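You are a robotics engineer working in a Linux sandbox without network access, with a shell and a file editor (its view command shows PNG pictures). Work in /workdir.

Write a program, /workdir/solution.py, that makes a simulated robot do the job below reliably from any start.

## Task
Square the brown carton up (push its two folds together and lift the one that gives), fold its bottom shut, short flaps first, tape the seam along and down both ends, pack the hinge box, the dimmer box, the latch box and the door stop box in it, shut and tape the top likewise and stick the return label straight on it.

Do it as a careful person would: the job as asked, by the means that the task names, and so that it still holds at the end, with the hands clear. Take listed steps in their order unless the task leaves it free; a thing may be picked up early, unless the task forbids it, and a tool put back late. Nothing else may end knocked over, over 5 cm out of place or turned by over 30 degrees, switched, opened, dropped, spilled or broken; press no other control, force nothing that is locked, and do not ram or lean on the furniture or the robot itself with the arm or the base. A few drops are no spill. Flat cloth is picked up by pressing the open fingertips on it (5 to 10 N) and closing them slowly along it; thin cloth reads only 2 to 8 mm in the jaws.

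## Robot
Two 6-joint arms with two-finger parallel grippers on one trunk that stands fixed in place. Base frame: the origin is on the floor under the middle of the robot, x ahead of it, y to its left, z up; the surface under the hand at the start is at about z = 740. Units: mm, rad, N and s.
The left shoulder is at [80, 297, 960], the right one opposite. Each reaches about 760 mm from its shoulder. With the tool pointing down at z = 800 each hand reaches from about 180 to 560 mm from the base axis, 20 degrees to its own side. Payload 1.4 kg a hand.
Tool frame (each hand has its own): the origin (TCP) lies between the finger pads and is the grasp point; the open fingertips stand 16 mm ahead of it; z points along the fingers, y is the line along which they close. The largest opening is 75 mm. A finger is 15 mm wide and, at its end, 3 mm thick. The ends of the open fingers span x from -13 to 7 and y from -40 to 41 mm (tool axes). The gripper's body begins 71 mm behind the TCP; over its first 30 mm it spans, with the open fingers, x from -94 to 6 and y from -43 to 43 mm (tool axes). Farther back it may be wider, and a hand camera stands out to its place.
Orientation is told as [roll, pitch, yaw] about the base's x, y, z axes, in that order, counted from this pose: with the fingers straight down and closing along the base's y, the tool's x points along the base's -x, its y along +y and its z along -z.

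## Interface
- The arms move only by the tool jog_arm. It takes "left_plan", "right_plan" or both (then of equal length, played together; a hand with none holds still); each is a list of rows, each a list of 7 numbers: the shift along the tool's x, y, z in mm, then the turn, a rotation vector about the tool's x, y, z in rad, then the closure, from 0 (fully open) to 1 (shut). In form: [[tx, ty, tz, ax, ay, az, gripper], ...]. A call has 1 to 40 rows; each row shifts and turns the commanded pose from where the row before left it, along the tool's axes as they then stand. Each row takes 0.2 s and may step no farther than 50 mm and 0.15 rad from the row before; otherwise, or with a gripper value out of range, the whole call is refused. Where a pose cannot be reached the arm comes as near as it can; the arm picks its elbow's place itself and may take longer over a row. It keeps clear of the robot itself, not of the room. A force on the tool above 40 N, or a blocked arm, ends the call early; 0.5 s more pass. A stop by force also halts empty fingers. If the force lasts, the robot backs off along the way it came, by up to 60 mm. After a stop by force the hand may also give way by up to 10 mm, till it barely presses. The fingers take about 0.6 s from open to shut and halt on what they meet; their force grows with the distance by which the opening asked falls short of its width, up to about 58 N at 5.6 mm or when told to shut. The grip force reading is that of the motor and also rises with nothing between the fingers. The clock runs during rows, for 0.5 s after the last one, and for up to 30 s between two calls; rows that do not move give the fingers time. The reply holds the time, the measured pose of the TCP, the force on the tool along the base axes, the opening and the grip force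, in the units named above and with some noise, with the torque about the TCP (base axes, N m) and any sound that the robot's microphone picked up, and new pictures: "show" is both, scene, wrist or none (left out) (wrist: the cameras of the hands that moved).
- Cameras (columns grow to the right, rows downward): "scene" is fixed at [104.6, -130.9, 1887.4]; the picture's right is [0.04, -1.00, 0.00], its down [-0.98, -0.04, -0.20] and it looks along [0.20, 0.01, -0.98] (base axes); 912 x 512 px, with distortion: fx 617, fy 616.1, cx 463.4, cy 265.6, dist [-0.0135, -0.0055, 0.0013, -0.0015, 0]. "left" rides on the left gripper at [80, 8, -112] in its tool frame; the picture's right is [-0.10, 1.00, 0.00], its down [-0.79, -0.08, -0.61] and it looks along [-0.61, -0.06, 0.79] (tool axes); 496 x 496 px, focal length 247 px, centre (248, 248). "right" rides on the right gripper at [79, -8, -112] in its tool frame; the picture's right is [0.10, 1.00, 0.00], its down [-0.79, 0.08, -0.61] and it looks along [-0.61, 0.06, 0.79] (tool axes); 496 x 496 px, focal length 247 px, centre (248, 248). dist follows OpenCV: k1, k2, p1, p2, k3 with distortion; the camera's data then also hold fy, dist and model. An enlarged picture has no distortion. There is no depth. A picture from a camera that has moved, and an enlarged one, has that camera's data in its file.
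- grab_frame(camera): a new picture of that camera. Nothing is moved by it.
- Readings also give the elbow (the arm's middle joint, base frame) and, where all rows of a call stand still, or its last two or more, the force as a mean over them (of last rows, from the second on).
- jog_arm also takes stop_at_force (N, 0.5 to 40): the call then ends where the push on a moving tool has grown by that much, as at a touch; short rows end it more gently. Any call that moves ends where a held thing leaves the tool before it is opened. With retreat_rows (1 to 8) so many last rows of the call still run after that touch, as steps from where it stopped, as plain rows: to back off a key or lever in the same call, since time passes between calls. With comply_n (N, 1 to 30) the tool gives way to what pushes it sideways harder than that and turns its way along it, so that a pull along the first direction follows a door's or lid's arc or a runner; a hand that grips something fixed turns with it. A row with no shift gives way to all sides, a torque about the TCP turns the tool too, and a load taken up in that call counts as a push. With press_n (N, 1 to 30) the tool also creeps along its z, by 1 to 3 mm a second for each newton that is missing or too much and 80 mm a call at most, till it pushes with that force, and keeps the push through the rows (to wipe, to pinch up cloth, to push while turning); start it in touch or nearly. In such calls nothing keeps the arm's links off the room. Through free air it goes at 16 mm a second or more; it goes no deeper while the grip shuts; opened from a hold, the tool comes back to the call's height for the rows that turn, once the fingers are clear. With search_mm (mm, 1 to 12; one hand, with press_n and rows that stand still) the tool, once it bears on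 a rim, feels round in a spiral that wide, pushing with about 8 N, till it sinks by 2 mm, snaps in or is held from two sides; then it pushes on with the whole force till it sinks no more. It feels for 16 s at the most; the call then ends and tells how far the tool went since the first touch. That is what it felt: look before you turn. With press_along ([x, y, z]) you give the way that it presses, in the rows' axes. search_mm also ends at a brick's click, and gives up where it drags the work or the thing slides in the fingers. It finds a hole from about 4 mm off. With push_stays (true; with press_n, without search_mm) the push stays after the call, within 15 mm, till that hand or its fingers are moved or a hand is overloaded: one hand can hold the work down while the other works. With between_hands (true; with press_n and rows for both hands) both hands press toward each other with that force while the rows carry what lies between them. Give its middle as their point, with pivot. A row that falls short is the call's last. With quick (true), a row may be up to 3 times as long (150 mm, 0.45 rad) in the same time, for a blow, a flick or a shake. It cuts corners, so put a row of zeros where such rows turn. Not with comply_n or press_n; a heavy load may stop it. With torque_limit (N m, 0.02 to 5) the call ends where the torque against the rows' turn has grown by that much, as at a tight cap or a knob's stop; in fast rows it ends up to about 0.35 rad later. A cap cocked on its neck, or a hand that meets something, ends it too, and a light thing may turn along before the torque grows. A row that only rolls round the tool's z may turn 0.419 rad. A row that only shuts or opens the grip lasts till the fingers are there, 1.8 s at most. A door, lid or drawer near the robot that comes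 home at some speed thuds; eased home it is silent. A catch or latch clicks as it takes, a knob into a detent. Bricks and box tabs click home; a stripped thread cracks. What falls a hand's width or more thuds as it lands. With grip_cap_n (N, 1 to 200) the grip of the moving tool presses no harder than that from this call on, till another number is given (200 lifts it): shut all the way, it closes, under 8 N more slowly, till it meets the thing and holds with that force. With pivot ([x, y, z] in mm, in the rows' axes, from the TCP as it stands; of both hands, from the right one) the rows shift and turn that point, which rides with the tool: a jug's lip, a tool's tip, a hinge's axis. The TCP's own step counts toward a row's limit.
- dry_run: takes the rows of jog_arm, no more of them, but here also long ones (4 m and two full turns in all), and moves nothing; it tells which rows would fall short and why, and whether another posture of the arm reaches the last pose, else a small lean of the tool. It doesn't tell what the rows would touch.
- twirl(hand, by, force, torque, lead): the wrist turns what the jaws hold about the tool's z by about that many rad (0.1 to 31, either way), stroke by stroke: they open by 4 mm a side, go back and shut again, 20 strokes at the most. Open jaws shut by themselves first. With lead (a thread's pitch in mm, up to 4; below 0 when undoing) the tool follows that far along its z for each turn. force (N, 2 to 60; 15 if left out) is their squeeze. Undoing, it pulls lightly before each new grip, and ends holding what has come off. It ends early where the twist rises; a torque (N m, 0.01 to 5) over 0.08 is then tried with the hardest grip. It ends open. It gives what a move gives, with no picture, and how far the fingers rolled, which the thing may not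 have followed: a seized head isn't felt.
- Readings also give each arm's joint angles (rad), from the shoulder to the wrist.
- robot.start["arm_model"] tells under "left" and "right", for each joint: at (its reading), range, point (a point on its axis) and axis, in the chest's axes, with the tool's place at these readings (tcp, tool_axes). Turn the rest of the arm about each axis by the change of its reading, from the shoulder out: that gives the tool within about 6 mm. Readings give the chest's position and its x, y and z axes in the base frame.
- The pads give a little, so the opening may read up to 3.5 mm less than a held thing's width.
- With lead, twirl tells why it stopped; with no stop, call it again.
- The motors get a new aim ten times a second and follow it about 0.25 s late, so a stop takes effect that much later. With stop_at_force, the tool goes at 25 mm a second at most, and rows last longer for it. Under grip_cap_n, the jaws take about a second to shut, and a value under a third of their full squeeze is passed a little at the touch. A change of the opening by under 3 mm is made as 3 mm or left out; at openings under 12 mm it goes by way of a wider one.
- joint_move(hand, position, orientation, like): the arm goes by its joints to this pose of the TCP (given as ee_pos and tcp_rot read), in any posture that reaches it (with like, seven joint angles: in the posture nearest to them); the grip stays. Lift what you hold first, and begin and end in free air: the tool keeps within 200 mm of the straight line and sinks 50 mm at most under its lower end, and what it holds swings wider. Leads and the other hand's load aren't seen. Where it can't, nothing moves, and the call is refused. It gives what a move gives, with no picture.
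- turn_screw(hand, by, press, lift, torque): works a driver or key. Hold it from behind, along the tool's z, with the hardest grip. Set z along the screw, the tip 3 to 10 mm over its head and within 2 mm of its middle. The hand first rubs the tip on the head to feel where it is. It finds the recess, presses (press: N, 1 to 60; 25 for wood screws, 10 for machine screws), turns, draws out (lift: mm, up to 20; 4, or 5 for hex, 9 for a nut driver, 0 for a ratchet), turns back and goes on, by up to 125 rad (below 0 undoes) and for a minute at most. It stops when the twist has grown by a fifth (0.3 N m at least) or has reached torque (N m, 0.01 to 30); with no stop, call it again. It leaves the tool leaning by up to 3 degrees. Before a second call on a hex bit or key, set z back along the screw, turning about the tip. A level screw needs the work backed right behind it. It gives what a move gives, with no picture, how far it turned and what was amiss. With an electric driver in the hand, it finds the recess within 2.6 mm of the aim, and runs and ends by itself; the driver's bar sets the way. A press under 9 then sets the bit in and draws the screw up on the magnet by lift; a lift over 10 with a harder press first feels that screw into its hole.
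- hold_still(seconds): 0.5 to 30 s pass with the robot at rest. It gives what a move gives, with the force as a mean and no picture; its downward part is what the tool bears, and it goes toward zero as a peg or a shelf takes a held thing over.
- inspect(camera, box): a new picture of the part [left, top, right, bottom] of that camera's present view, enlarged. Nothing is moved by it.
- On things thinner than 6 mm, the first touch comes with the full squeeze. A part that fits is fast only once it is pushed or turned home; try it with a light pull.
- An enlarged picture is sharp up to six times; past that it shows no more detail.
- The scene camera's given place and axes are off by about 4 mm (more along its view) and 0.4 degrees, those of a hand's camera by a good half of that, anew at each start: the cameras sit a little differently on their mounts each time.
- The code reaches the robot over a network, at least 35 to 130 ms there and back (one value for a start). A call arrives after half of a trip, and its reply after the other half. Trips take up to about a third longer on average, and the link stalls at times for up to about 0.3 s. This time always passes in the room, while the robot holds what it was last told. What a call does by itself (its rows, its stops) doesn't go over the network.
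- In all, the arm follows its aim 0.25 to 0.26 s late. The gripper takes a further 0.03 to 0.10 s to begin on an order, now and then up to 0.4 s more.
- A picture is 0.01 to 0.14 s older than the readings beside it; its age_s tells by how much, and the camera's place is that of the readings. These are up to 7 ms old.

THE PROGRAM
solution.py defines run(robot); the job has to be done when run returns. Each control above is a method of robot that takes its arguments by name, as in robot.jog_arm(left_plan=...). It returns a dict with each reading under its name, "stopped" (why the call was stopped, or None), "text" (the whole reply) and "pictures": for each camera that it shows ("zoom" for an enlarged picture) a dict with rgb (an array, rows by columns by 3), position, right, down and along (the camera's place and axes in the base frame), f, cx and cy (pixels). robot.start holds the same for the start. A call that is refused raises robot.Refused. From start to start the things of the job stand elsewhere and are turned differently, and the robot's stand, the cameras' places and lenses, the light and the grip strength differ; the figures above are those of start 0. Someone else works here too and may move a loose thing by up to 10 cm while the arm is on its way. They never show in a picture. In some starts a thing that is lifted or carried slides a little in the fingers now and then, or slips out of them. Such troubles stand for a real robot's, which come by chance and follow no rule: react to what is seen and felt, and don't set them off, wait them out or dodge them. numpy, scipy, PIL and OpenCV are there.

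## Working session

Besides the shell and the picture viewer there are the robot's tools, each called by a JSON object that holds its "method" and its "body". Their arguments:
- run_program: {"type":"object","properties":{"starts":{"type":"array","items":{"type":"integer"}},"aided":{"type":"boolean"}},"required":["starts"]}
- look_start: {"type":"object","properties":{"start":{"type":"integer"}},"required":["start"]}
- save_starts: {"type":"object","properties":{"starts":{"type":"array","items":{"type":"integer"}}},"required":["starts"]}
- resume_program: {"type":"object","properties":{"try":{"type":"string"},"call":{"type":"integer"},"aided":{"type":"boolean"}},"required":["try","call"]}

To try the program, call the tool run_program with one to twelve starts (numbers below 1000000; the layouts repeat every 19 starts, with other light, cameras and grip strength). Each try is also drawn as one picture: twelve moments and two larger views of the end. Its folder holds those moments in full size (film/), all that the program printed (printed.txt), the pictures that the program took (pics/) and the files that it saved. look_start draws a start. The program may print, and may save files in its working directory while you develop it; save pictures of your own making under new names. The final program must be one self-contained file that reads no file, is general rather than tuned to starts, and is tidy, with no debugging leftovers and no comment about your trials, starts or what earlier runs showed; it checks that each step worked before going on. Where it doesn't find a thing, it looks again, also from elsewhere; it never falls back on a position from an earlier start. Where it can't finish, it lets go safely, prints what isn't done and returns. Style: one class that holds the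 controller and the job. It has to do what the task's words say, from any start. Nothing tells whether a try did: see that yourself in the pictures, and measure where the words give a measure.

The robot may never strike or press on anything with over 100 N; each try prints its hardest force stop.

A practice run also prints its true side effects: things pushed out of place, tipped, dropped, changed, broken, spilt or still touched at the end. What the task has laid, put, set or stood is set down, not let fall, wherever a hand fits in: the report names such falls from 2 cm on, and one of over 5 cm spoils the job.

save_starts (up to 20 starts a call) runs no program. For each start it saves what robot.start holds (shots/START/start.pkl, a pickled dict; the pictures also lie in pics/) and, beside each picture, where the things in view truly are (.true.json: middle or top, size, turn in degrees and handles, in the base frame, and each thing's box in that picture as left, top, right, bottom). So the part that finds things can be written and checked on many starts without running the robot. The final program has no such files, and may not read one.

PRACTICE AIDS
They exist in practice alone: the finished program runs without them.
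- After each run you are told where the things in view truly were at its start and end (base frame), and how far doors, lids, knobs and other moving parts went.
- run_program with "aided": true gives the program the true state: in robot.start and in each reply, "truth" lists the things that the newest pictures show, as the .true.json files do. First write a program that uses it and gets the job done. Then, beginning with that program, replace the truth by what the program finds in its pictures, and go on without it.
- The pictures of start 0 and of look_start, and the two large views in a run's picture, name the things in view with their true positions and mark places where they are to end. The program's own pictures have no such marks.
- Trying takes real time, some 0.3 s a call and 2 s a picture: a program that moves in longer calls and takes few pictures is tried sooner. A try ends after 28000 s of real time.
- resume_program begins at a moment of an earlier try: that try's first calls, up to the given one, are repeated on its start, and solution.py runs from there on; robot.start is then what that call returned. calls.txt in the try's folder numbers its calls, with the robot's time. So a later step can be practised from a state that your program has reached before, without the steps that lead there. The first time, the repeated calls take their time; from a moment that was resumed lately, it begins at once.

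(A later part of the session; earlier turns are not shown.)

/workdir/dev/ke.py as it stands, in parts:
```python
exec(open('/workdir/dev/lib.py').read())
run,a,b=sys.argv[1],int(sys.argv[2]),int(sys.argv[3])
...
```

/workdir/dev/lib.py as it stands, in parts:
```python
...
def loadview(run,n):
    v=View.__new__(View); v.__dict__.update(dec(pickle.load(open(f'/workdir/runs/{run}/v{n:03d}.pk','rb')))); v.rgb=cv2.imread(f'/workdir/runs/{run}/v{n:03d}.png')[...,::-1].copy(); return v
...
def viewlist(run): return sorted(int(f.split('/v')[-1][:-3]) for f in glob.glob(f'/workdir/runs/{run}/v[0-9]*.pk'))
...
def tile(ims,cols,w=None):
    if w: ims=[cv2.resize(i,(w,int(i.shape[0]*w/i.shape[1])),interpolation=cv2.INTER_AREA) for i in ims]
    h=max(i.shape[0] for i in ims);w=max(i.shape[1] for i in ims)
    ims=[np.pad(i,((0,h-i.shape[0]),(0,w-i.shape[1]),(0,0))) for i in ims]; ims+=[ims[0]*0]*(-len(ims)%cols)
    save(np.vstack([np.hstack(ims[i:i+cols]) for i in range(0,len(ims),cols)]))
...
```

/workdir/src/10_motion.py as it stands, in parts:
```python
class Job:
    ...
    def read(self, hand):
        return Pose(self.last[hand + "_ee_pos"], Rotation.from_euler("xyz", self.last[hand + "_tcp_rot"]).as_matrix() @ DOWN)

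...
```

{"method": "run_program", "body": {"starts": [0,2,4,5,6,7], "aided": true}}

```text
start 0: the program ran to its end; ended at 113 s after 75 calls; force stops 0; side effects: none; picture: runs/072_start0/film.png
truly, at the start (base frame, mm): brown carton middle [248.0, 116.0, 742.0], turned -84.0 degrees; hinge box middle [212.0, 306.0, 754.0], turned -147.0 degrees; brown carton inside top [204.0, 111.0, 828.0], turned -84.0 degrees; dimmer box middle [343.0, 360.0, 759.0], turned -47.0 degrees; latch box middle [533.0, 53.0, 756.0], turned 119.0 degrees; door stop box middle [477.0, 191.0, 757.0], turned -150.0 degrees; return label middle [315.0, -545.0, 815.0], turned -67.0 degrees; brown carton back wall middle [266.0, -53.0, 752.0], turned to 178.0 degrees (shut 90.0, open 0.0); brown carton back top flap middle [359.0, -44.0, 752.0], turned to 0.0 degrees (shut 90.0, open 0.0); brown carton back bottom flap middle [172.0, -63.0, 752.0], turned to 0.0 degrees (shut 90.0, open 0.0); brown carton front top flap middle [341.0, 125.0, 742.0], turned to 0.0 degrees (shut 90.0, open 0.0); brown carton left wall middle [244.0, 151.0, 749.0], turned to 2.0 degrees (shut 90.0, open 0.0); brown carton front bottom flap middle [155.0, 106.0, 742.0], turned to 0.0 degrees (shut 90.0, open 0.0); brown carton left top flap middle [334.0, 160.0, 749.0], turned to 0.0 degrees (shut 90.0, open 0.0); brown carton left bottom flap middle [155.0, 141.0, 749.0], turned to 0.0 degrees (shut 90.0, open 0.0); red tape gun middle [380.0, -359.0, 769.0], turned 3.0 degrees
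truly, at the end (base frame, mm): brown carton middle [248.0, 116.0, 742.0], turned -84.0 degrees; hinge box middle [212.0, 306.0, 754.0], turned -147.0 degrees; brown carton inside top [204.0, 111.0, 828.0], turned -84.0 degrees; dimmer box middle [343.0, 360.0, 759.0], turned -47.0 degrees; latch box middle [533.0, 53.0, 756.0], turned 119.0 degrees; door stop box middle [452.0, 328.0, 757.0], turned -96.0 degrees; return label middle [315.0, -545.0, 815.0], turned -67.0 degrees; label feeder middle [339.0, -535.0, 777.0], turned -67.0 degrees; red tape gun middle [380.0, -359.0, 769.0], turned 3.0 degrees
truly, parts that move: brown carton back wall turns from 90 (shut) to 0 (open) degrees: 178 at the start, 178 to 178 on the way, 178 at the end; brown carton back top flap turns from 90 (shut) to 0 (open) degrees: 0 at the start, 0 to 0 on the way, 0 at the end; brown carton back bottom flap turns from 90 (shut) to 0 (open) degrees: 0 at the start, 0 to 0 on the way, 0 at the end; brown carton front top flap turns from 90 (shut) to 0 (open) degrees: 0 at the start, 0 to 0 on the way, 0 at the end; brown carton left wall turns from 90 (shut) to 0 (open) degrees: 2 at the start, 2 to 2 on the way, 2 at the end; brown carton front bottom flap turns from 90 (shut) to 0 (open) degrees: 0 at the start, 0 to 0 on the way, 0 at the end; brown carton left top flap turns from 90 (shut) to 0 (open) degrees: 0 at the start, 0 to 0 on the way, 0 at the end; brown carton left bottom flap turns from 90 (shut) to 0 (open) degrees: 0 at the start, 0 to 0 on the way, 0 at the end
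  [49] there is no free place for the latch box
While making room, there is no free place for the latch box.
  [52] there is no free place for the latch box
While making room, there is no free place for the latch box.
  [55] there is no free place for the latch box
While making room, there is no free place for the latch box.
  [58] there is no free place for the latch box
While making room, there is no free place for the latch box.
  [61] there is no free place for the latch box
While making room, there is no free place for the latch box.
  [64] there is no free place for the latch box
While making room, there is no free place for the latch box.
  [67] there is no free place for the latch box
While making room, there is no free place for the latch box.
  [70] there is no free place for the latch box
While making room, there is no free place for the latch box.
  [73] there is no free place for the latch box
While making room, there is no free place for the latch box.
FAILED in cal #75 Failed('making room did not succeed') [('repeat', 1225)]

start 2: the program ran to its end; ended at 490 s after 344 calls; force stops 0; side effects: none; picture: runs/072_start2/film.png
truly, at the start (base frame, mm): hinge box middle [350.0, 395.0, 754.0], turned 94.0 degrees; brown carton inside top [479.0, 269.0, 828.0], turned -93.0 degrees; dimmer box middle [431.0, 543.0, 759.0], turned 0.0 degrees; latch box middle [686.0, 470.0, 756.0], turned -144.0 degrees; door stop box middle [557.0, 471.0, 757.0], turned -9.0 degrees; return label middle [524.0, -342.0, 815.0], turned -77.0 degrees; brown carton left bottom flap middle [436.0, 307.0, 749.0], turned to 0.0 degrees (shut 90.0, open 0.0); brown carton right bottom flap middle [424.0, 67.0, 745.0], turned to -0.0 degrees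 (shut 90.0, open 0.0); brown carton back bottom flap middle [421.0, 102.0, 752.0], turned to 0.0 degrees (shut 90.0, open 0.0); brown carton front bottom flap middle [430.0, 272.0, 742.0], turned to 0.0 degrees (shut 90.0, open 0.0); brown carton left wall middle [526.0, 302.0, 749.0], turned to 2.0 degrees (shut 90.0, open 0.0); brown carton right wall middle [513.0, 62.0, 745.0], turned to 2.0 degrees (shut 90.0, open 0.0); brown carton back wall middle [515.0, 97.0, 752.0], turned to 178.0 degrees (shut 90.0, open 0.0); red tape gun middle [519.0, -145.0, 769.0], turned 7.0 degrees; brown carton left top flap middle [615.0, 297.0, 749.0], turned to 0.0 degrees (shut 90.0, open 0.0); brown carton right top flap middle [603.0, 58.0, 745.0], turned to -0.0 degrees (shut 90.0, open 0.0)
truly, at the end (base frame, mm): brown carton middle [444.0, -41.0, 876.0], turned -10.0 degrees; hinge box middle [350.0, 395.0, 754.0], turned 94.0 degrees; brown carton inside top [459.0, 44.0, 921.0], turned -10.0 degrees; dimmer box middle [431.0, 543.0, 759.0], turned 0.0 degrees; latch box middle [686.0, 470.0, 756.0], turned -144.0 degrees; door stop box middle [557.0, 471.0, 757.0], turned -9.0 degrees; return label middle [523.0, -342.0, 815.0], turned -76.0 degrees; brown carton back bottom flap middle [474.0, 94.0, 953.0], turned to 53.3 degrees (shut 90.0, open 0.0); brown carton left bottom flap middle [384.0, 56.0, 926.0], turned to 86.5 degrees (shut 90.0, open 0.0); brown carton back wall middle [480.0, 129.0, 876.0], turned to 92.1 degrees (shut 90.0, open 0.0); brown carton left wall middle [342.0, 65.0, 876.0], turned to 87.9 degrees (shut 90.0, open 0.0); red tape gun middle [382.0, -296.0, 769.0], turned -59.0 degrees; brown carton front bottom flap middle [445.0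, -38.0, 970.0], turned to 4.9 degrees (shut 90.0, open 0.0); brown carton back top flap middle [480.0, 128.0, 783.0], turned to 0.2 degrees (shut 90.0, open 0.0); brown carton left top flap middle [342.0, 65.0, 787.0], turned to 0.3 degrees (shut 90.0, open 0.0); brown carton right bottom flap middle [540.0, 31.0, 924.0], turned to 88.9 degrees (shut 90.0, open 0.0)
truly, parts that move: brown carton left bottom flap turns from 90 (shut) to 0 (open) degrees: 0 at the start, -0.2 to 141.6 on the way, 86.5 at the end; brown carton right bottom flap turns from 90 (shut) to 0 (open) degrees: -0 at the start, -1.2 to 138.2 on the way, 88.9 at the end; brown carton back bottom flap turns from 90 (shut) to 0 (open) degrees: 0 at the start, -16.3 to 90.3 on the way, 53.3 at the end; brown carton front bottom flap turns from 90 (shut) to 0 (open) degrees: 0 at the start, -17.9 to 18.1 on the way, 4.9 at the end; brown carton left wall turns from 90 (shut) to 0 (open) degrees: 2 at the start, 2 to 135 on the way, 87.9 at the end; brown carton right wall turns from 90 (shut) to 0 (open) degrees: 2 at the start, 2 to 135 on the way, 87.9 at the end; brown carton back wall turns from 90 (shut) to 0 (open) degrees: 178 at the start, 45 to 178 on the way, 92.1 at the end; brown carton left top flap turns from 90 (shut) to 0 (open) degrees: 0 at the start, 0 to 0.3 on the way, 0.3 at the end
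  search #23 dimmer box True sc54 (-28,-1100,4)
  [52] the left hand was held back
While squaring the carton up, the left hand was held back.
  [120] the right hand was held back
While moving the tape gun, the right hand was held back.
  held #126 gun [-3.  -0.6  1.3  0.2 14.7 -0. ] 63.1
  [152] the right hand was held back
While moving the tape gun, the right hand was held back.
  held #158 gun [-1.7 -0.1  1.8  0.6 11.4 -0.1] 62.5
  gun moved 8.4 #169
  !! room right -0.9 call 275
  !! room right -5.9 call 276
  !! room right -11.2 call 277
While shutting and taping, out of reach.
  !! room right -5.3 call 277
  !! room right -0.0 call 286
  [296] the near flap jammed
While shutting and taping, the near flap jammed.
  [316] the near flap jammed
While shutting and taping, the near flap jammed.
  [336] the near flap jammed
While shutting and taping, the near flap jammed.
FAILED in taped0 #344 Failed('shutting and taping did not succeed') [('repeat', 1225)]

start 4: the program ran to its end; ended at 512 s after 364 calls; force stops 0; side effects: none; picture: runs/072_start4/film.png
truly, at the start (base frame, mm): hinge box middle [323.0, 444.0, 754.0], turned -68.0 degrees; brown carton inside top [437.0, 202.0, 828.0], turned -85.0 degrees; dimmer box middle [431.0, 485.0, 759.0], turned -105.0 degrees; latch box middle [632.0, 495.0, 756.0], turned 91.0 degrees; door stop box middle [661.0, 351.0, 757.0], turned -172.0 degrees; return label middle [631.0, -307.0, 815.0], turned -85.0 degrees; brown carton back bottom flap middle [404.0, 28.0, 752.0], turned to 0.0 degrees (shut 90.0, open 0.0); brown carton left bottom flap middle [388.0, 232.0, 749.0], turned to 0.0 degrees (shut 90.0, open 0.0); brown carton right bottom flap middle [411.0, -7.0, 745.0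], turned to -0.0 degrees (shut 90.0, open 0.0); brown carton front bottom flap middle [388.0, 197.0, 742.0], turned to 0.0 degrees (shut 90.0, open 0.0); brown carton left wall middle [478.0, 241.0, 749.0], turned to 2.0 degrees (shut 90.0, open 0.0); brown carton back wall middle [497.0, 37.0, 752.0], turned to 178.0 degrees (shut 90.0, open 0.0); brown carton right wall middle [501.0, 1.0, 745.0], turned to 2.0 degrees (shut 90.0, open 0.0); brown carton left top flap middle [567.0, 249.0, 749.0], turned to 0.0 degrees (shut 90.0, open 0.0); brown carton front top flap middle [574.0, 215.0, 742.0], turned to 0.0 degrees (shut 90.0, open 0.0); brown carton back top flap middle [591.0, 46.0, 752.0], turned to 0.0 degrees (shut 90.0, open 0.0)
truly, at the end (base frame, mm): brown carton middle [447.0, -82.0, 876.0], turned -29.0 degrees; hinge box middle [323.0, 444.0, 754.0], turned -68.0 degrees; brown carton inside top [489.0, -6.0, 921.0], turned -29.0 degrees; dimmer box middle [431.0, 485.0, 759.0], turned -105.0 degrees; latch box middle [632.0, 495.0, 756.0], turned 91.0 degrees; door stop box middle [661.0, 351.0, 757.0], turned -172.0 degrees; return label middle [631.0, -307.0, 815.0], turned -85.0 degrees; brown carton front bottom flap middle [433.0, -107.0, 959.0], turned to -42.4 degrees (shut 90.0, open 0.0); brown carton left bottom flap middle [419.0, 33.0, 925.0], turned to 88.1 degrees (shut 90.0, open 0.0); brown carton left wall middle [381.0, 54.0, 876.0], turned to 90.8 degrees (shut 90.0, open 0.0); brown carton back bottom flap middle [512.0, 42.0, 954.0], turned to 52.2 degrees (shut 90.0, open 0.0); brown carton back wall middle [529.0, 71.0, 876.0], turned to 89.2 degrees (shut 90.0, open 0.0); brown carton left top flap middle [381.0, 54.0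, 786.0], turned to -0.1 degrees (shut 90.0, open 0.0); red tape gun middle [453.0, -268.0, 769.0], turned 68.0 degrees; brown carton back top flap middle [528.0, 70.0, 783.0], turned to 1.7 degrees (shut 90.0, open 0.0); brown carton right bottom flap middle [556.0, -44.0, 926.0], turned to 86.8 degrees (shut 90.0, open 0.0)
truly, parts that move: brown carton back bottom flap turns from 90 (shut) to 0 (open) degrees: 0 at the start, -17.9 to 90.3 on the way, 52.2 at the end; brown carton left bottom flap turns from 90 (shut) to 0 (open) degrees: 0 at the start, -0.9 to 137.3 on the way, 88.1 at the end; brown carton right bottom flap turns from 90 (shut) to 0 (open) degrees: -0 at the start, -0.1 to 137.4 on the way, 86.8 at the end; brown carton front bottom flap turns from 90 (shut) to 0 (open) degrees: 0 at the start, -55.6 to 10 on the way, -42.4 at the end; brown carton left wall turns from 90 (shut) to 0 (open) degrees: 2 at the start, 2 to 135 on the way, 90.8 at the end; brown carton back wall turns from 90 (shut) to 0 (open) degrees: 178 at the start, 45 to 178 on the way, 89.2 at the end; brown carton right wall turns from 90 (shut) to 0 (open) degrees: 2 at the start, 2 to 135 on the way, 90.8 at the end; brown carton left top flap turns from 90 (shut) to 0 (open) degrees: 0 at the start, -0.1 to 0.1 on the way, -0.1 at the end
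  [80] the right hand was held back
While squaring the carton up, the right hand was held back.
  [101] the right hand was held back
While squaring the carton up, the right hand was held back.
  !! room right -1.6 call 252
  !! room right -6.5 call 253
  !! room right -8.9 call 254
While shutting and taping, out of reach.
  !! room right -6.2 call 254
  [269] the far flap jammed
While shutting and taping, the far flap jammed.
  !! room right -3.7 call 291
  !! room right -8.6 call 292
While shutting and taping, out of reach.
  !! room right -3.2 call 292
  gun moved 17.1 #328
 carton #345 (517,25,75) sq89 sc67 err(5,-3,0,-2) (90,90,90,-42) (0,0,0,0) BAD13
  !! room right -45.9 call 346
While shutting and taping, out of reach.
FAILED in taped0 #364 Failed('shutting and taping did not succeed') [('repeat', 1225)]

start 5: the program ran to its end; ended at 311 s after 207 calls; force stops 0; side effects: none; picture: runs/072_start5/film.png
truly, at the start (base frame, mm): hinge box middle [397.0, 406.0, 754.0], turned 146.0 degrees; brown carton inside top [430.0, 221.0, 828.0], turned -101.0 degrees; dimmer box middle [590.0, 495.0, 759.0], turned -67.0 degrees; latch box middle [759.0, 445.0, 756.0], turned 168.0 degrees; door stop box middle [674.0, 348.0, 757.0], turned 130.0 degrees; return label middle [531.0, -358.0, 815.0], turned -101.0 degrees; brown carton back bottom flap middle [350.0, 64.0, 752.0], turned to 0.0 degrees (shut 90.0, open 0.0); brown carton back wall middle [442.0, 46.0, 752.0], turned to 178.0 degrees (shut 90.0, open 0.0); brown carton left bottom flap middle [392.0, 264.0, 749.0], turned to 0.0 degrees (shut 90.0, open 0.0); brown carton front bottom flap middle [382.0, 230.0, 742.0], turned to 0.0 degrees (shut 90.0, open 0.0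); brown carton back top flap middle [534.0, 28.0, 752.0], turned to 0.0 degrees (shut 90.0, open 0.0); brown carton left wall middle [481.0, 247.0, 749.0], turned to 2.0 degrees (shut 90.0, open 0.0); red tape gun middle [512.0, -191.0, 769.0], turned -2.0 degrees; brown carton front top flap middle [566.0, 195.0, 742.0], turned to 0.0 degrees (shut 90.0, open 0.0); brown carton left top flap middle [569.0, 230.0, 749.0], turned to 0.0 degrees (shut 90.0, open 0.0)
truly, at the end (base frame, mm): brown carton middle [371.0, 84.0, 876.0], turned -99.0 degrees; hinge box middle [397.0, 406.0, 754.0], turned 146.0 degrees; brown carton inside top [456.0, 71.0, 921.0], turned -99.0 degrees; dimmer box middle [590.0, 495.0, 759.0], turned -67.0 degrees; latch box middle [759.0, 445.0, 756.0], turned 168.0 degrees; door stop box middle [674.0, 348.0, 757.0], turned 130.0 degrees; return label middle [531.0, -358.0, 815.0], turned -101.0 degrees; brown carton right bottom flap middle [418.0, -90.0, 966.0], turned to -0.0 degrees (shut 90.0, open 0.0); brown carton right wall middle [419.0, -90.0, 876.0], turned to 59.3 degrees (shut 90.0, open 0.0); brown carton left bottom flap middle [458.0, 150.0, 966.0], turned to 0.0 degrees (shut 90.0, open 0.0); brown carton front bottom flap middle [371.0, 84.0, 970.0], turned to 0.3 degrees (shut 90.0, open 0.0); brown carton left wall middle [458.0, 150.0, 876.0], turned to 59.3 degrees (shut 90.0, open 0.0); brown carton back bottom flap middle [506.0, -25.0, 970.0], turned to -0.7 degrees (shut 90.0, open 0.0); red tape gun middle [341.0, -275.0, 769.0], turned -70.0 degrees; brown carton right top flap middle [419.0, -90.0, 787.0], turned to 0.5 degrees (shut 90.0, open 0.0); brown carton back wall middle [506.0, -24.0, 876.0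], turned to 120.7 degrees (shut 90.0, open 0.0)
truly, parts that move: brown carton back bottom flap turns from 90 (shut) to 0 (open) degrees: 0 at the start, -14.4 to 3.4 on the way, -0.7 at the end; brown carton back wall turns from 90 (shut) to 0 (open) degrees: 178 at the start, 53.9 to 178 on the way, 120.7 at the end; brown carton left bottom flap turns from 90 (shut) to 0 (open) degrees: 0 at the start, 0 to 0 on the way, 0 at the end; brown carton front bottom flap turns from 90 (shut) to 0 (open) degrees: 0 at the start, 0 to 0.3 on the way, 0.3 at the end; brown carton back top flap turns from 90 (shut) to 0 (open) degrees: 0 at the start, 0 to 0.3 on the way, 0.3 at the end; brown carton left wall turns from 90 (shut) to 0 (open) degrees: 2 at the start, 2 to 126.1 on the way, 59.3 at the end; brown carton front top flap turns from 90 (shut) to 0 (open) degrees: 0 at the start, 0 to 1.3 on the way, 1.3 at the end; brown carton left top flap turns from 90 (shut) to 0 (open) degrees: 0 at the start, 0 to 0 on the way, -0 at the end
  search #23 dimmer box True sc67 (-251,-1074,-24)
!! right taking a short flap [44] -0 (0.0s)
While shutting and taping, no room for taking a short flap.
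!! right taking a short flap [44] -1 (0.0s)
While shutting and taping, no room for taking a short flap.
!! right taking a short flap [44] -1 (0.0s)
While shutting and taping, no room for taking a short flap.
!! right taking a short flap [44] -0 (0.0s)
While shutting and taping, no room for taking a short flap.
FAILED in taped0 #207 Failed('shutting and taping did not succeed') [('repeat', 1225)]

start 6: the program ran to its end; ended at 250 s after 164 calls; force stops 0; side effects: none; picture: runs/072_start6/film.png
truly, at the start (base frame, mm): brown carton middle [405.0, 155.0, 742.0], turned -93.0 degrees; hinge box middle [349.0, 374.0, 754.0], turned -88.0 degrees; brown carton inside top [361.0, 157.0, 828.0], turned -93.0 degrees; dimmer box middle [531.0, 391.0, 759.0], turned 120.0 degrees; latch box middle [664.0, 255.0, 756.0], turned -96.0 degrees; door stop box middle [622.0, 99.0, 757.0], turned -71.0 degrees; return label middle [459.0, -424.0, 815.0], turned -70.0 degrees; label feeder middle [484.0, -415.0, 777.0], turned -70.0 degrees; brown carton left bottom flap middle [317.0, 194.0, 749.0], turned to 0.0 degrees (shut 90.0, open 0.0); brown carton left wall middle [407.0, 190.0, 749.0], turned to 2.0 degrees (shut 90.0, open 0.0); red tape gun middle [459.0, -214.0, 769.0], turned -7.0 degrees; brown carton front bottom flap middle [311.0, 159.0, 742.0], turned to 0.0 degrees (shut 90.0, open 0.0); brown carton left top flap middle [497.0, 186.0, 749.0], turned to 0.0 degrees (shut 90.0, open 0.0); brown carton front top flap middle [499.0, 151.0, 742.0], turned to 0.0 degrees (shut 90.0, open 0.0); brown carton right bottom flap middle [306.0, -46.0, 745.0], turned to -0.0 degrees (shut 90.0, open 0.0); brown carton right wall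 middle [396.0, -50.0, 745.0], turned to 2.0 degrees (shut 90.0, open 0.0)
truly, at the end (base frame, mm): brown carton middle [397.0, 222.0, 766.0], turned -53.0 degrees; hinge box middle [349.0, 374.0, 754.0], turned -88.0 degrees; brown carton inside top [372.0, 181.0, 851.0], turned -53.0 degrees; dimmer box middle [531.0, 391.0, 759.0], turned 120.0 degrees; latch box middle [664.0, 255.0, 756.0], turned -96.0 degrees; door stop box middle [429.0, 360.0, 757.0], turned 89.0 degrees; return label middle [459.0, -424.0, 815.0], turned -70.0 degrees; brown carton left wall middle [373.0, 253.0, 826.0], turned to 33.9 degrees (shut 90.0, open 0.0); brown carton left bottom flap middle [301.0, 199.0, 825.0], turned to 0.9 degrees (shut 90.0, open 0.0); brown carton left top flap middle [445.0, 307.0, 826.0], turned to 0.4 degrees (shut 90.0, open 0.0); brown carton front bottom flap middle [322.0, 165.0, 766.0], turned to 0.7 degrees (shut 90.0, open 0.0); brown carton front top flap middle [472.0, 278.0, 767.0], turned to 1.2 degrees (shut 90.0, open 0.0); red tape gun middle [459.0, -214.0, 769.0], turned -7.0 degrees; brown carton back wall middle [492.0, 95.0, 834.0], turned to 146.1 degrees (shut 90.0, open 0.0); brown carton back bottom flap middle [417.0, 39.0, 834.0], turned to 0.3 degrees (shut 90.0, open 0.0); brown carton back top flap middle [567.0, 152.0, 834.0], turned to 0.2 degrees (shut 90.0, open 0.0)
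truly, parts that move: brown carton left bottom flap turns from 90 (shut) to 0 (open) degrees: 0 at the start, -0.3 to 0.9 on the way, 0.9 at the end; brown carton left wall turns from 90 (shut) to 0 (open) degrees: 2 at the start, 2 to 109.6 on the way, 33.9 at the end; brown carton front bottom flap turns from 90 (shut) to 0 (open) degrees: 0 at the start, 0 to 1 on the way, 0.7 at the end; brown carton left top flap turns from 90 (shut) to 0 (open) degrees: 0 at the start, 0 to 1.3 on the way, 0.4 at the end; brown carton front top flap turns from 90 (shut) to 0 (open) degrees: 0 at the start, 0 to 1.2 on the way, 1.2 at the end; brown carton right bottom flap turns from 90 (shut) to 0 (open) degrees: -0 at the start, -0.1 to -0 on the way, -0.1 at the end; brown carton right wall turns from 90 (shut) to 0 (open) degrees: 2 at the start, 2 to 109.6 on the way, 70.7 at the end; brown carton right top flap turns from 90 (shut) to 0 (open) degrees: -0 at the start, -0 to -0 on the way, 0 at the end
  !! room left -21.7 call 109
While squaring the carton up, out of reach.
 carton #122 (398,183,-10) sq36 sc15 err(-23,-22,-47,3) (1,0,0,1) (0,0,0,1) BAD33
While squaring the carton up, the carton is not to be seen.
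 carton #136 (398,183,-10) sq36 sc14 err(-23,-22,-47,3) (1,0,0,1) (0,0,0,1) BAD33
While squaring the carton up, the carton is not to be seen.
 carton #150 (398,183,-10) sq36 sc13 err(-23,-22,-47,3) (1,0,0,1) (0,0,0,1) BAD33
While squaring the carton up, the carton is not to be seen.
 carton #164 (398,183,-10) sq36 sc14 err(-23,-22,-47,3) (1,0,0,1) (0,0,0,1) BAD33
While squaring the carton up, the carton is not to be seen.
FAILED in sq #164 Failed('squaring the carton up did not succeed') [('repeat', 1225)]

start 7: the program ran to its end; ended at 1047 s after 809 calls; force stops 0; side effects: none; picture: runs/072_start7/film.png
truly, at the start (base frame, mm): brown carton middle [448.0, 107.0, 742.0], turned -96.0 degrees; hinge box middle [356.0, 306.0, 754.0], turned 56.0 degrees; brown carton inside top [404.0, 112.0, 828.0], turned -96.0 degrees; dimmer box middle [448.0, 328.0, 759.0], turned -98.0 degrees; latch box middle [352.0, 422.0, 756.0], turned 41.0 degrees; door stop box middle [656.0, 370.0, 757.0], turned 70.0 degrees; return label middle [494.0, -426.0, 815.0], turned -96.0 degrees; brown carton back bottom flap middle [337.0, -52.0, 752.0], turned to 0.0 degrees (shut 90.0, open 0.0); brown carton right bottom flap middle [338.0, -88.0, 745.0], turned to -0.0 degrees (shut 90.0, open 0.0); brown carton front bottom flap middle [355.0, 117.0, 742.0], turned to 0.0 degrees (shut 90.0, open 0.0); brown carton back wall middle [431.0, -62.0, 752.0], turned to 178.0 degrees (shut 90.0, open 0.0); brown carton right wall middle [427.0, -97.0, 745.0], turned to 2.0 degrees (shut 90.0, open 0.0); brown carton left bottom flap middle [363.0, 151.0, 749.0], turned to 0.0 degrees (shut 90.0, open 0.0); brown carton left wall middle [452.0, 142.0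, 749.0], turned to 2.0 degrees (shut 90.0, open 0.0); brown carton back top flap middle [524.0, -72.0, 752.0], turned to 0.0 degrees (shut 90.0, open 0.0); brown carton left top flap middle [541.0, 133.0, 749.0], turned to 0.0 degrees (shut 90.0, open 0.0)
truly, at the end (base frame, mm): brown carton middle [448.0, 51.0, 792.0], turned 6.0 degrees; return label middle [388.0, -394.0, 740.0], turned -7.0 degrees; red tape gun middle [438.0, -285.0, 769.0], turned -4.0 degrees; brown carton left top flap middle [380.0, -43.0, 839.0], turned to 89.9 degrees (shut 90.0, open 0.0); brown carton back top flap middle [464.0, -79.0, 843.0], turned to 90.2 degrees (shut 90.0, open 0.0); brown carton front top flap middle [453.0, 8.0, 843.0], turned to 90.2 degrees (shut 90.0, open 0.0); brown carton back wall middle [469.0, -122.0, 792.0], turned to 91.1 degrees (shut 90.0, open 0.0); brown carton left wall middle [337.0, -48.0, 792.0], turned to 88.9 degrees (shut 90.0, open 0.0); label feeder middle [520.0, -428.0, 777.0], turned -96.0 degrees; brown carton front bottom flap middle [453.0, 8.0, 742.0], turned to 90.0 degrees (shut 90.0, open 0.0)
truly, parts that move: brown carton back bottom flap turns from 90 (shut) to 0 (open) degrees: 0 at the start, -16.8 to 90.3 on the way, 90 at the end; brown carton right bottom flap turns from 90 (shut) to 0 (open) degrees: -0 at the start, -0.5 to 140.1 on the way, 89.7 at the end; brown carton front bottom flap turns from 90 (shut) to 0 (open) degrees: 0 at the start, -11.5 to 90.3 on the way, 90 at the end; brown carton back wall turns from 90 (shut) to 0 (open) degrees: 178 at the start, 45 to 178 on the way, 91.1 at the end; brown carton right wall turns from 90 (shut) to 0 (open) degrees: 2 at the start, 2 to 135 on the way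, 88.9 at the end; brown carton left bottom flap turns from 90 (shut) to 0 (open) degrees: 0 at the start, 0 to 143.5 on the way, 89.7 at the end; brown carton left wall turns from 90 (shut) to 0 (open) degrees: 2 at the start, 2 to 135 on the way, 88.9 at the end; brown carton back top flap turns from 90 (shut) to 0 (open) degrees: 0 at the start, -11 to 90.3 on the way, 90.2 at the end
  gun moved 12.3 #92
  gun moved 9.1 #270
  search #363 hinge box False sc28 
  hinge box moved 14.7 #366
  search #393 hinge box False sc26 
  door stop box moved 11.0 #447
  !! room left -1.5 call 452
  gun moved 10.7 #703
  [741] the label is not seen in the hand
While sticking the label on, the label is not seen in the hand.
  search #756 label False sc-43 
  search #759 label False sc12 
  search #768 label True sc29 
  label moved 618.8 #768
  [769] the label was moved
While sticking the label on, the label was moved.
  search #784 label False sc3 
  search #787 label False sc3 
  search #797 label False sc23 
  [798] the label is not to be seen
While sticking the label on, the label is not to be seen.
FAILED in label #809 Failed('sticking the label on did not succeed') [('repeat', 1225)]
```

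```bash
cd /workdir; awk '{n=substr($1,2)+0} n>=704&&n<=742' runs/072_start7/notes.txt | cut -c1-130; grep -E "^#(72[6-9]|73[0-9]) jog" runs/072_start7/log.txt | sed -E 's/left_ee.*right_ee/r_ee/; s/right_ft_torque[^]]*\]//; s/right_joint.*chest axes.*\]\]//' | cut -c1-260;  cat > dev/v.py <<'E'
exec(open('/workdir/dev/lib.py').read())
"""v.py cols width run:n,n,a-b ..."""
ims=[]; W=int(sys.argv[2])
for a in sys.argv[3:]:
    run,ns=a.split(':'); run=run.replace('_','_start'); N=[n for x in ns.split(',') for n in range(int(x.split('-')[0]),int(x.split('-')[-1])+1)]
    for k in viewlist(run):
        if k in N: v=loadview(run,k); f=W/max(v.rgb.shape); im=cv2.resize(v.rgb,None,fx=f,fy=f,interpolation=cv2.INTER_AREA); cv2.putText(im,'%d %s'%(k,v.name),(2,12),0,.45,(255,255,0)); ims.append(im)
tile(ims,int(sys.argv[1]))
E
python3 dev/v.py 3 380 072_7:724-726,737-739
```

```text
#704 STAGE home |l e(0,-1,-3) P(0,0,0) w75 |r e(2,1,3) P(0,0,0) w75    Btf=90 fbf=90 ftf=90 lbf=89 ltf=90 lw=88 rtf=90 (508,41,792
#709 carton 0 [451.7 -25.5  56.2  90.2] 76.5 |l e(1,-3,-2) P(0,0,0) w75 |r e(2,1,3) P(0,0,0) w75
#709 carton #709 (452,-25,56) sq90 sc76 err(0,10,1,-1) (90,90,90,90) (90,90,90,90)
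#714 carton 0 [450.3 -27.   56.7  90.2] 72.0 |l e(-2,-2,-3) P(0,0,0) w0 |r e(1,1,3) P(0,0,0) w0
#714 carton #714 (450,-27,57) sq90 sc71 err(-2,10,2,-1) (90,90,90,90) (90,90,90,90)
#720 carton 0 [449.7 -29.8  96.9  90.2] 83.5 |l e(1,-1,-4) P(0,0,0) w75 |r e(1,-1,2) P(0,0,0) w75
#720 carton #720 (450,-30,97) sq90 sc83 err(6,8,1,-1) (90,90,90,90) (90,90,90,90)
#723 labelled [0. 0. 0.] -47.8 |l e(1,-1,-4) P(0,0,0) w75 |r e(1,-1,2) P(0,0,0) w75
#723 label 26 32 [-50  50   0] [15.   5.5 15. ] |l e(1,-1,-4) P(0,0,0) w75 |r e(1,-1,2) P(0,0,0) w75
#727 search label 0 [ 490.8 -419.    -5.2] 91.2 |l e(1,-1,-4) P(0,0,0) w75 |r e(1,2,3) P(0,0,0) w24
#732 lifted |l e(0,-1,-4) P(0,0,0) w75 |r e(2,1,1) P(0,0,0) w0
#740 hanging [-0.6  1.1 -0.6 13. ] 17.5 |l e(0,-1,-4) P(0,0,0) w75 |r e(1,2,-1) P(0,0,0) w0
#740 TROUBLE the label is not seen in the hand |l e(0,-1,-4) P(0,0,0) w75 |r e(1,2,-1) P(0,0,0) w0    Bbf=90 Btf=90 fbf=90 ftf=90 
#728 jog_arm {'right_plan': 5} | time: 964.0 r_ee_pos: [438.1, -419.6, 819.3] right_tcp_rot: [1.128, -0.042, -1.658] right_force: [-1.5, -0.5, 1.3]  right_grip_width: 23.8 right_grasp_force: 0.1 
#729 jog_arm {'right_plan': 2} | time: 965.0 r_ee_pos: [438.3, -420.6, 819.2] right_tcp_rot: [1.129, -0.042, -1.658] right_force: [-0.8, 1.3, 1.1]  right_grip_width: 23.8 right_grasp_force: 0.1 
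#730 jog_arm {'right_plan': 2} | time: 966.0 r_ee_pos: [438.3, -420.1, 817.4] right_tcp_rot: [1.129, -0.042, -1.658] right_force: [-0.5, -1.2, 1.4]  right_grip_width: 23.8 right_grasp_force: 0.0 
#731 jog_arm {'right_plan': 4, 'grip_cap_n': 200} | time: 967.7 r_ee_pos: [440.2, -420.5, 828.9] right_tcp_rot: [1.175, -0.044, -1.649] right_force: [-5.2, -1.5, 4.5] right_mean force: [-4.15, -0.05, 4.82]  right_grip_width: 0.2 right_grasp_force: 56.3 
#732 jog_arm {'right_plan': 11} | time: 970.5 r_ee_pos: [414.5, -416.5, 892.9] right_tcp_rot: [1.129, -0.037, -1.665] right_force: [3.9, -1.4, -4.0]  right_grip_width: 0.2 right_grasp_force: 55.6 
#733 jog_arm {'right_plan': 16} | time: 974.6 r_ee_pos: [426.9, -79.6, 963.4] right_tcp_rot: [1.018, -0.028, -1.445] right_force: [0.2, -0.2, -0.8]  right_grip_width: 0.2 right_grasp_force: 55.9 
#734 jog_arm {'right_plan': 4} | time: 976.0 r_ee_pos: [426.5, -79.4, 942.4] right_tcp_rot: [1.023, -0.024, -1.445] right_force: [0.7, -0.4, 0.8]  right_grip_width: 0.2 right_grasp_force: 55.6 
#735 jog_arm {'right_plan': 2} | time: 977.0 r_ee_pos: [427.5, -79.9, 941.2] right_tcp_rot: [1.024, -0.024, -1.447] right_force: [-0.1, -0.4, 1.6]  right_grip_width: 0.2 right_grasp_force: 56.2 
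#736 jog_arm {'right_plan': 2} | time: 978.0 r_ee_pos: [425.9, -81.1, 938.7] right_tcp_rot: [1.021, -0.026, -1.447] right_force: [0.6, 1.2, -0.2]  right_grip_width: 0.2 right_grasp_force: 56.2 
#737 jog_arm {'right_plan': 2} | time: 979.1 r_ee_pos: [425.9, -81.0, 938.7] right_tcp_rot: [1.021, -0.026, -1.447] right_force: [2.1, 0.5, 0.8]  right_grip_width: 0.2 right_grasp_force: 56.1 
```

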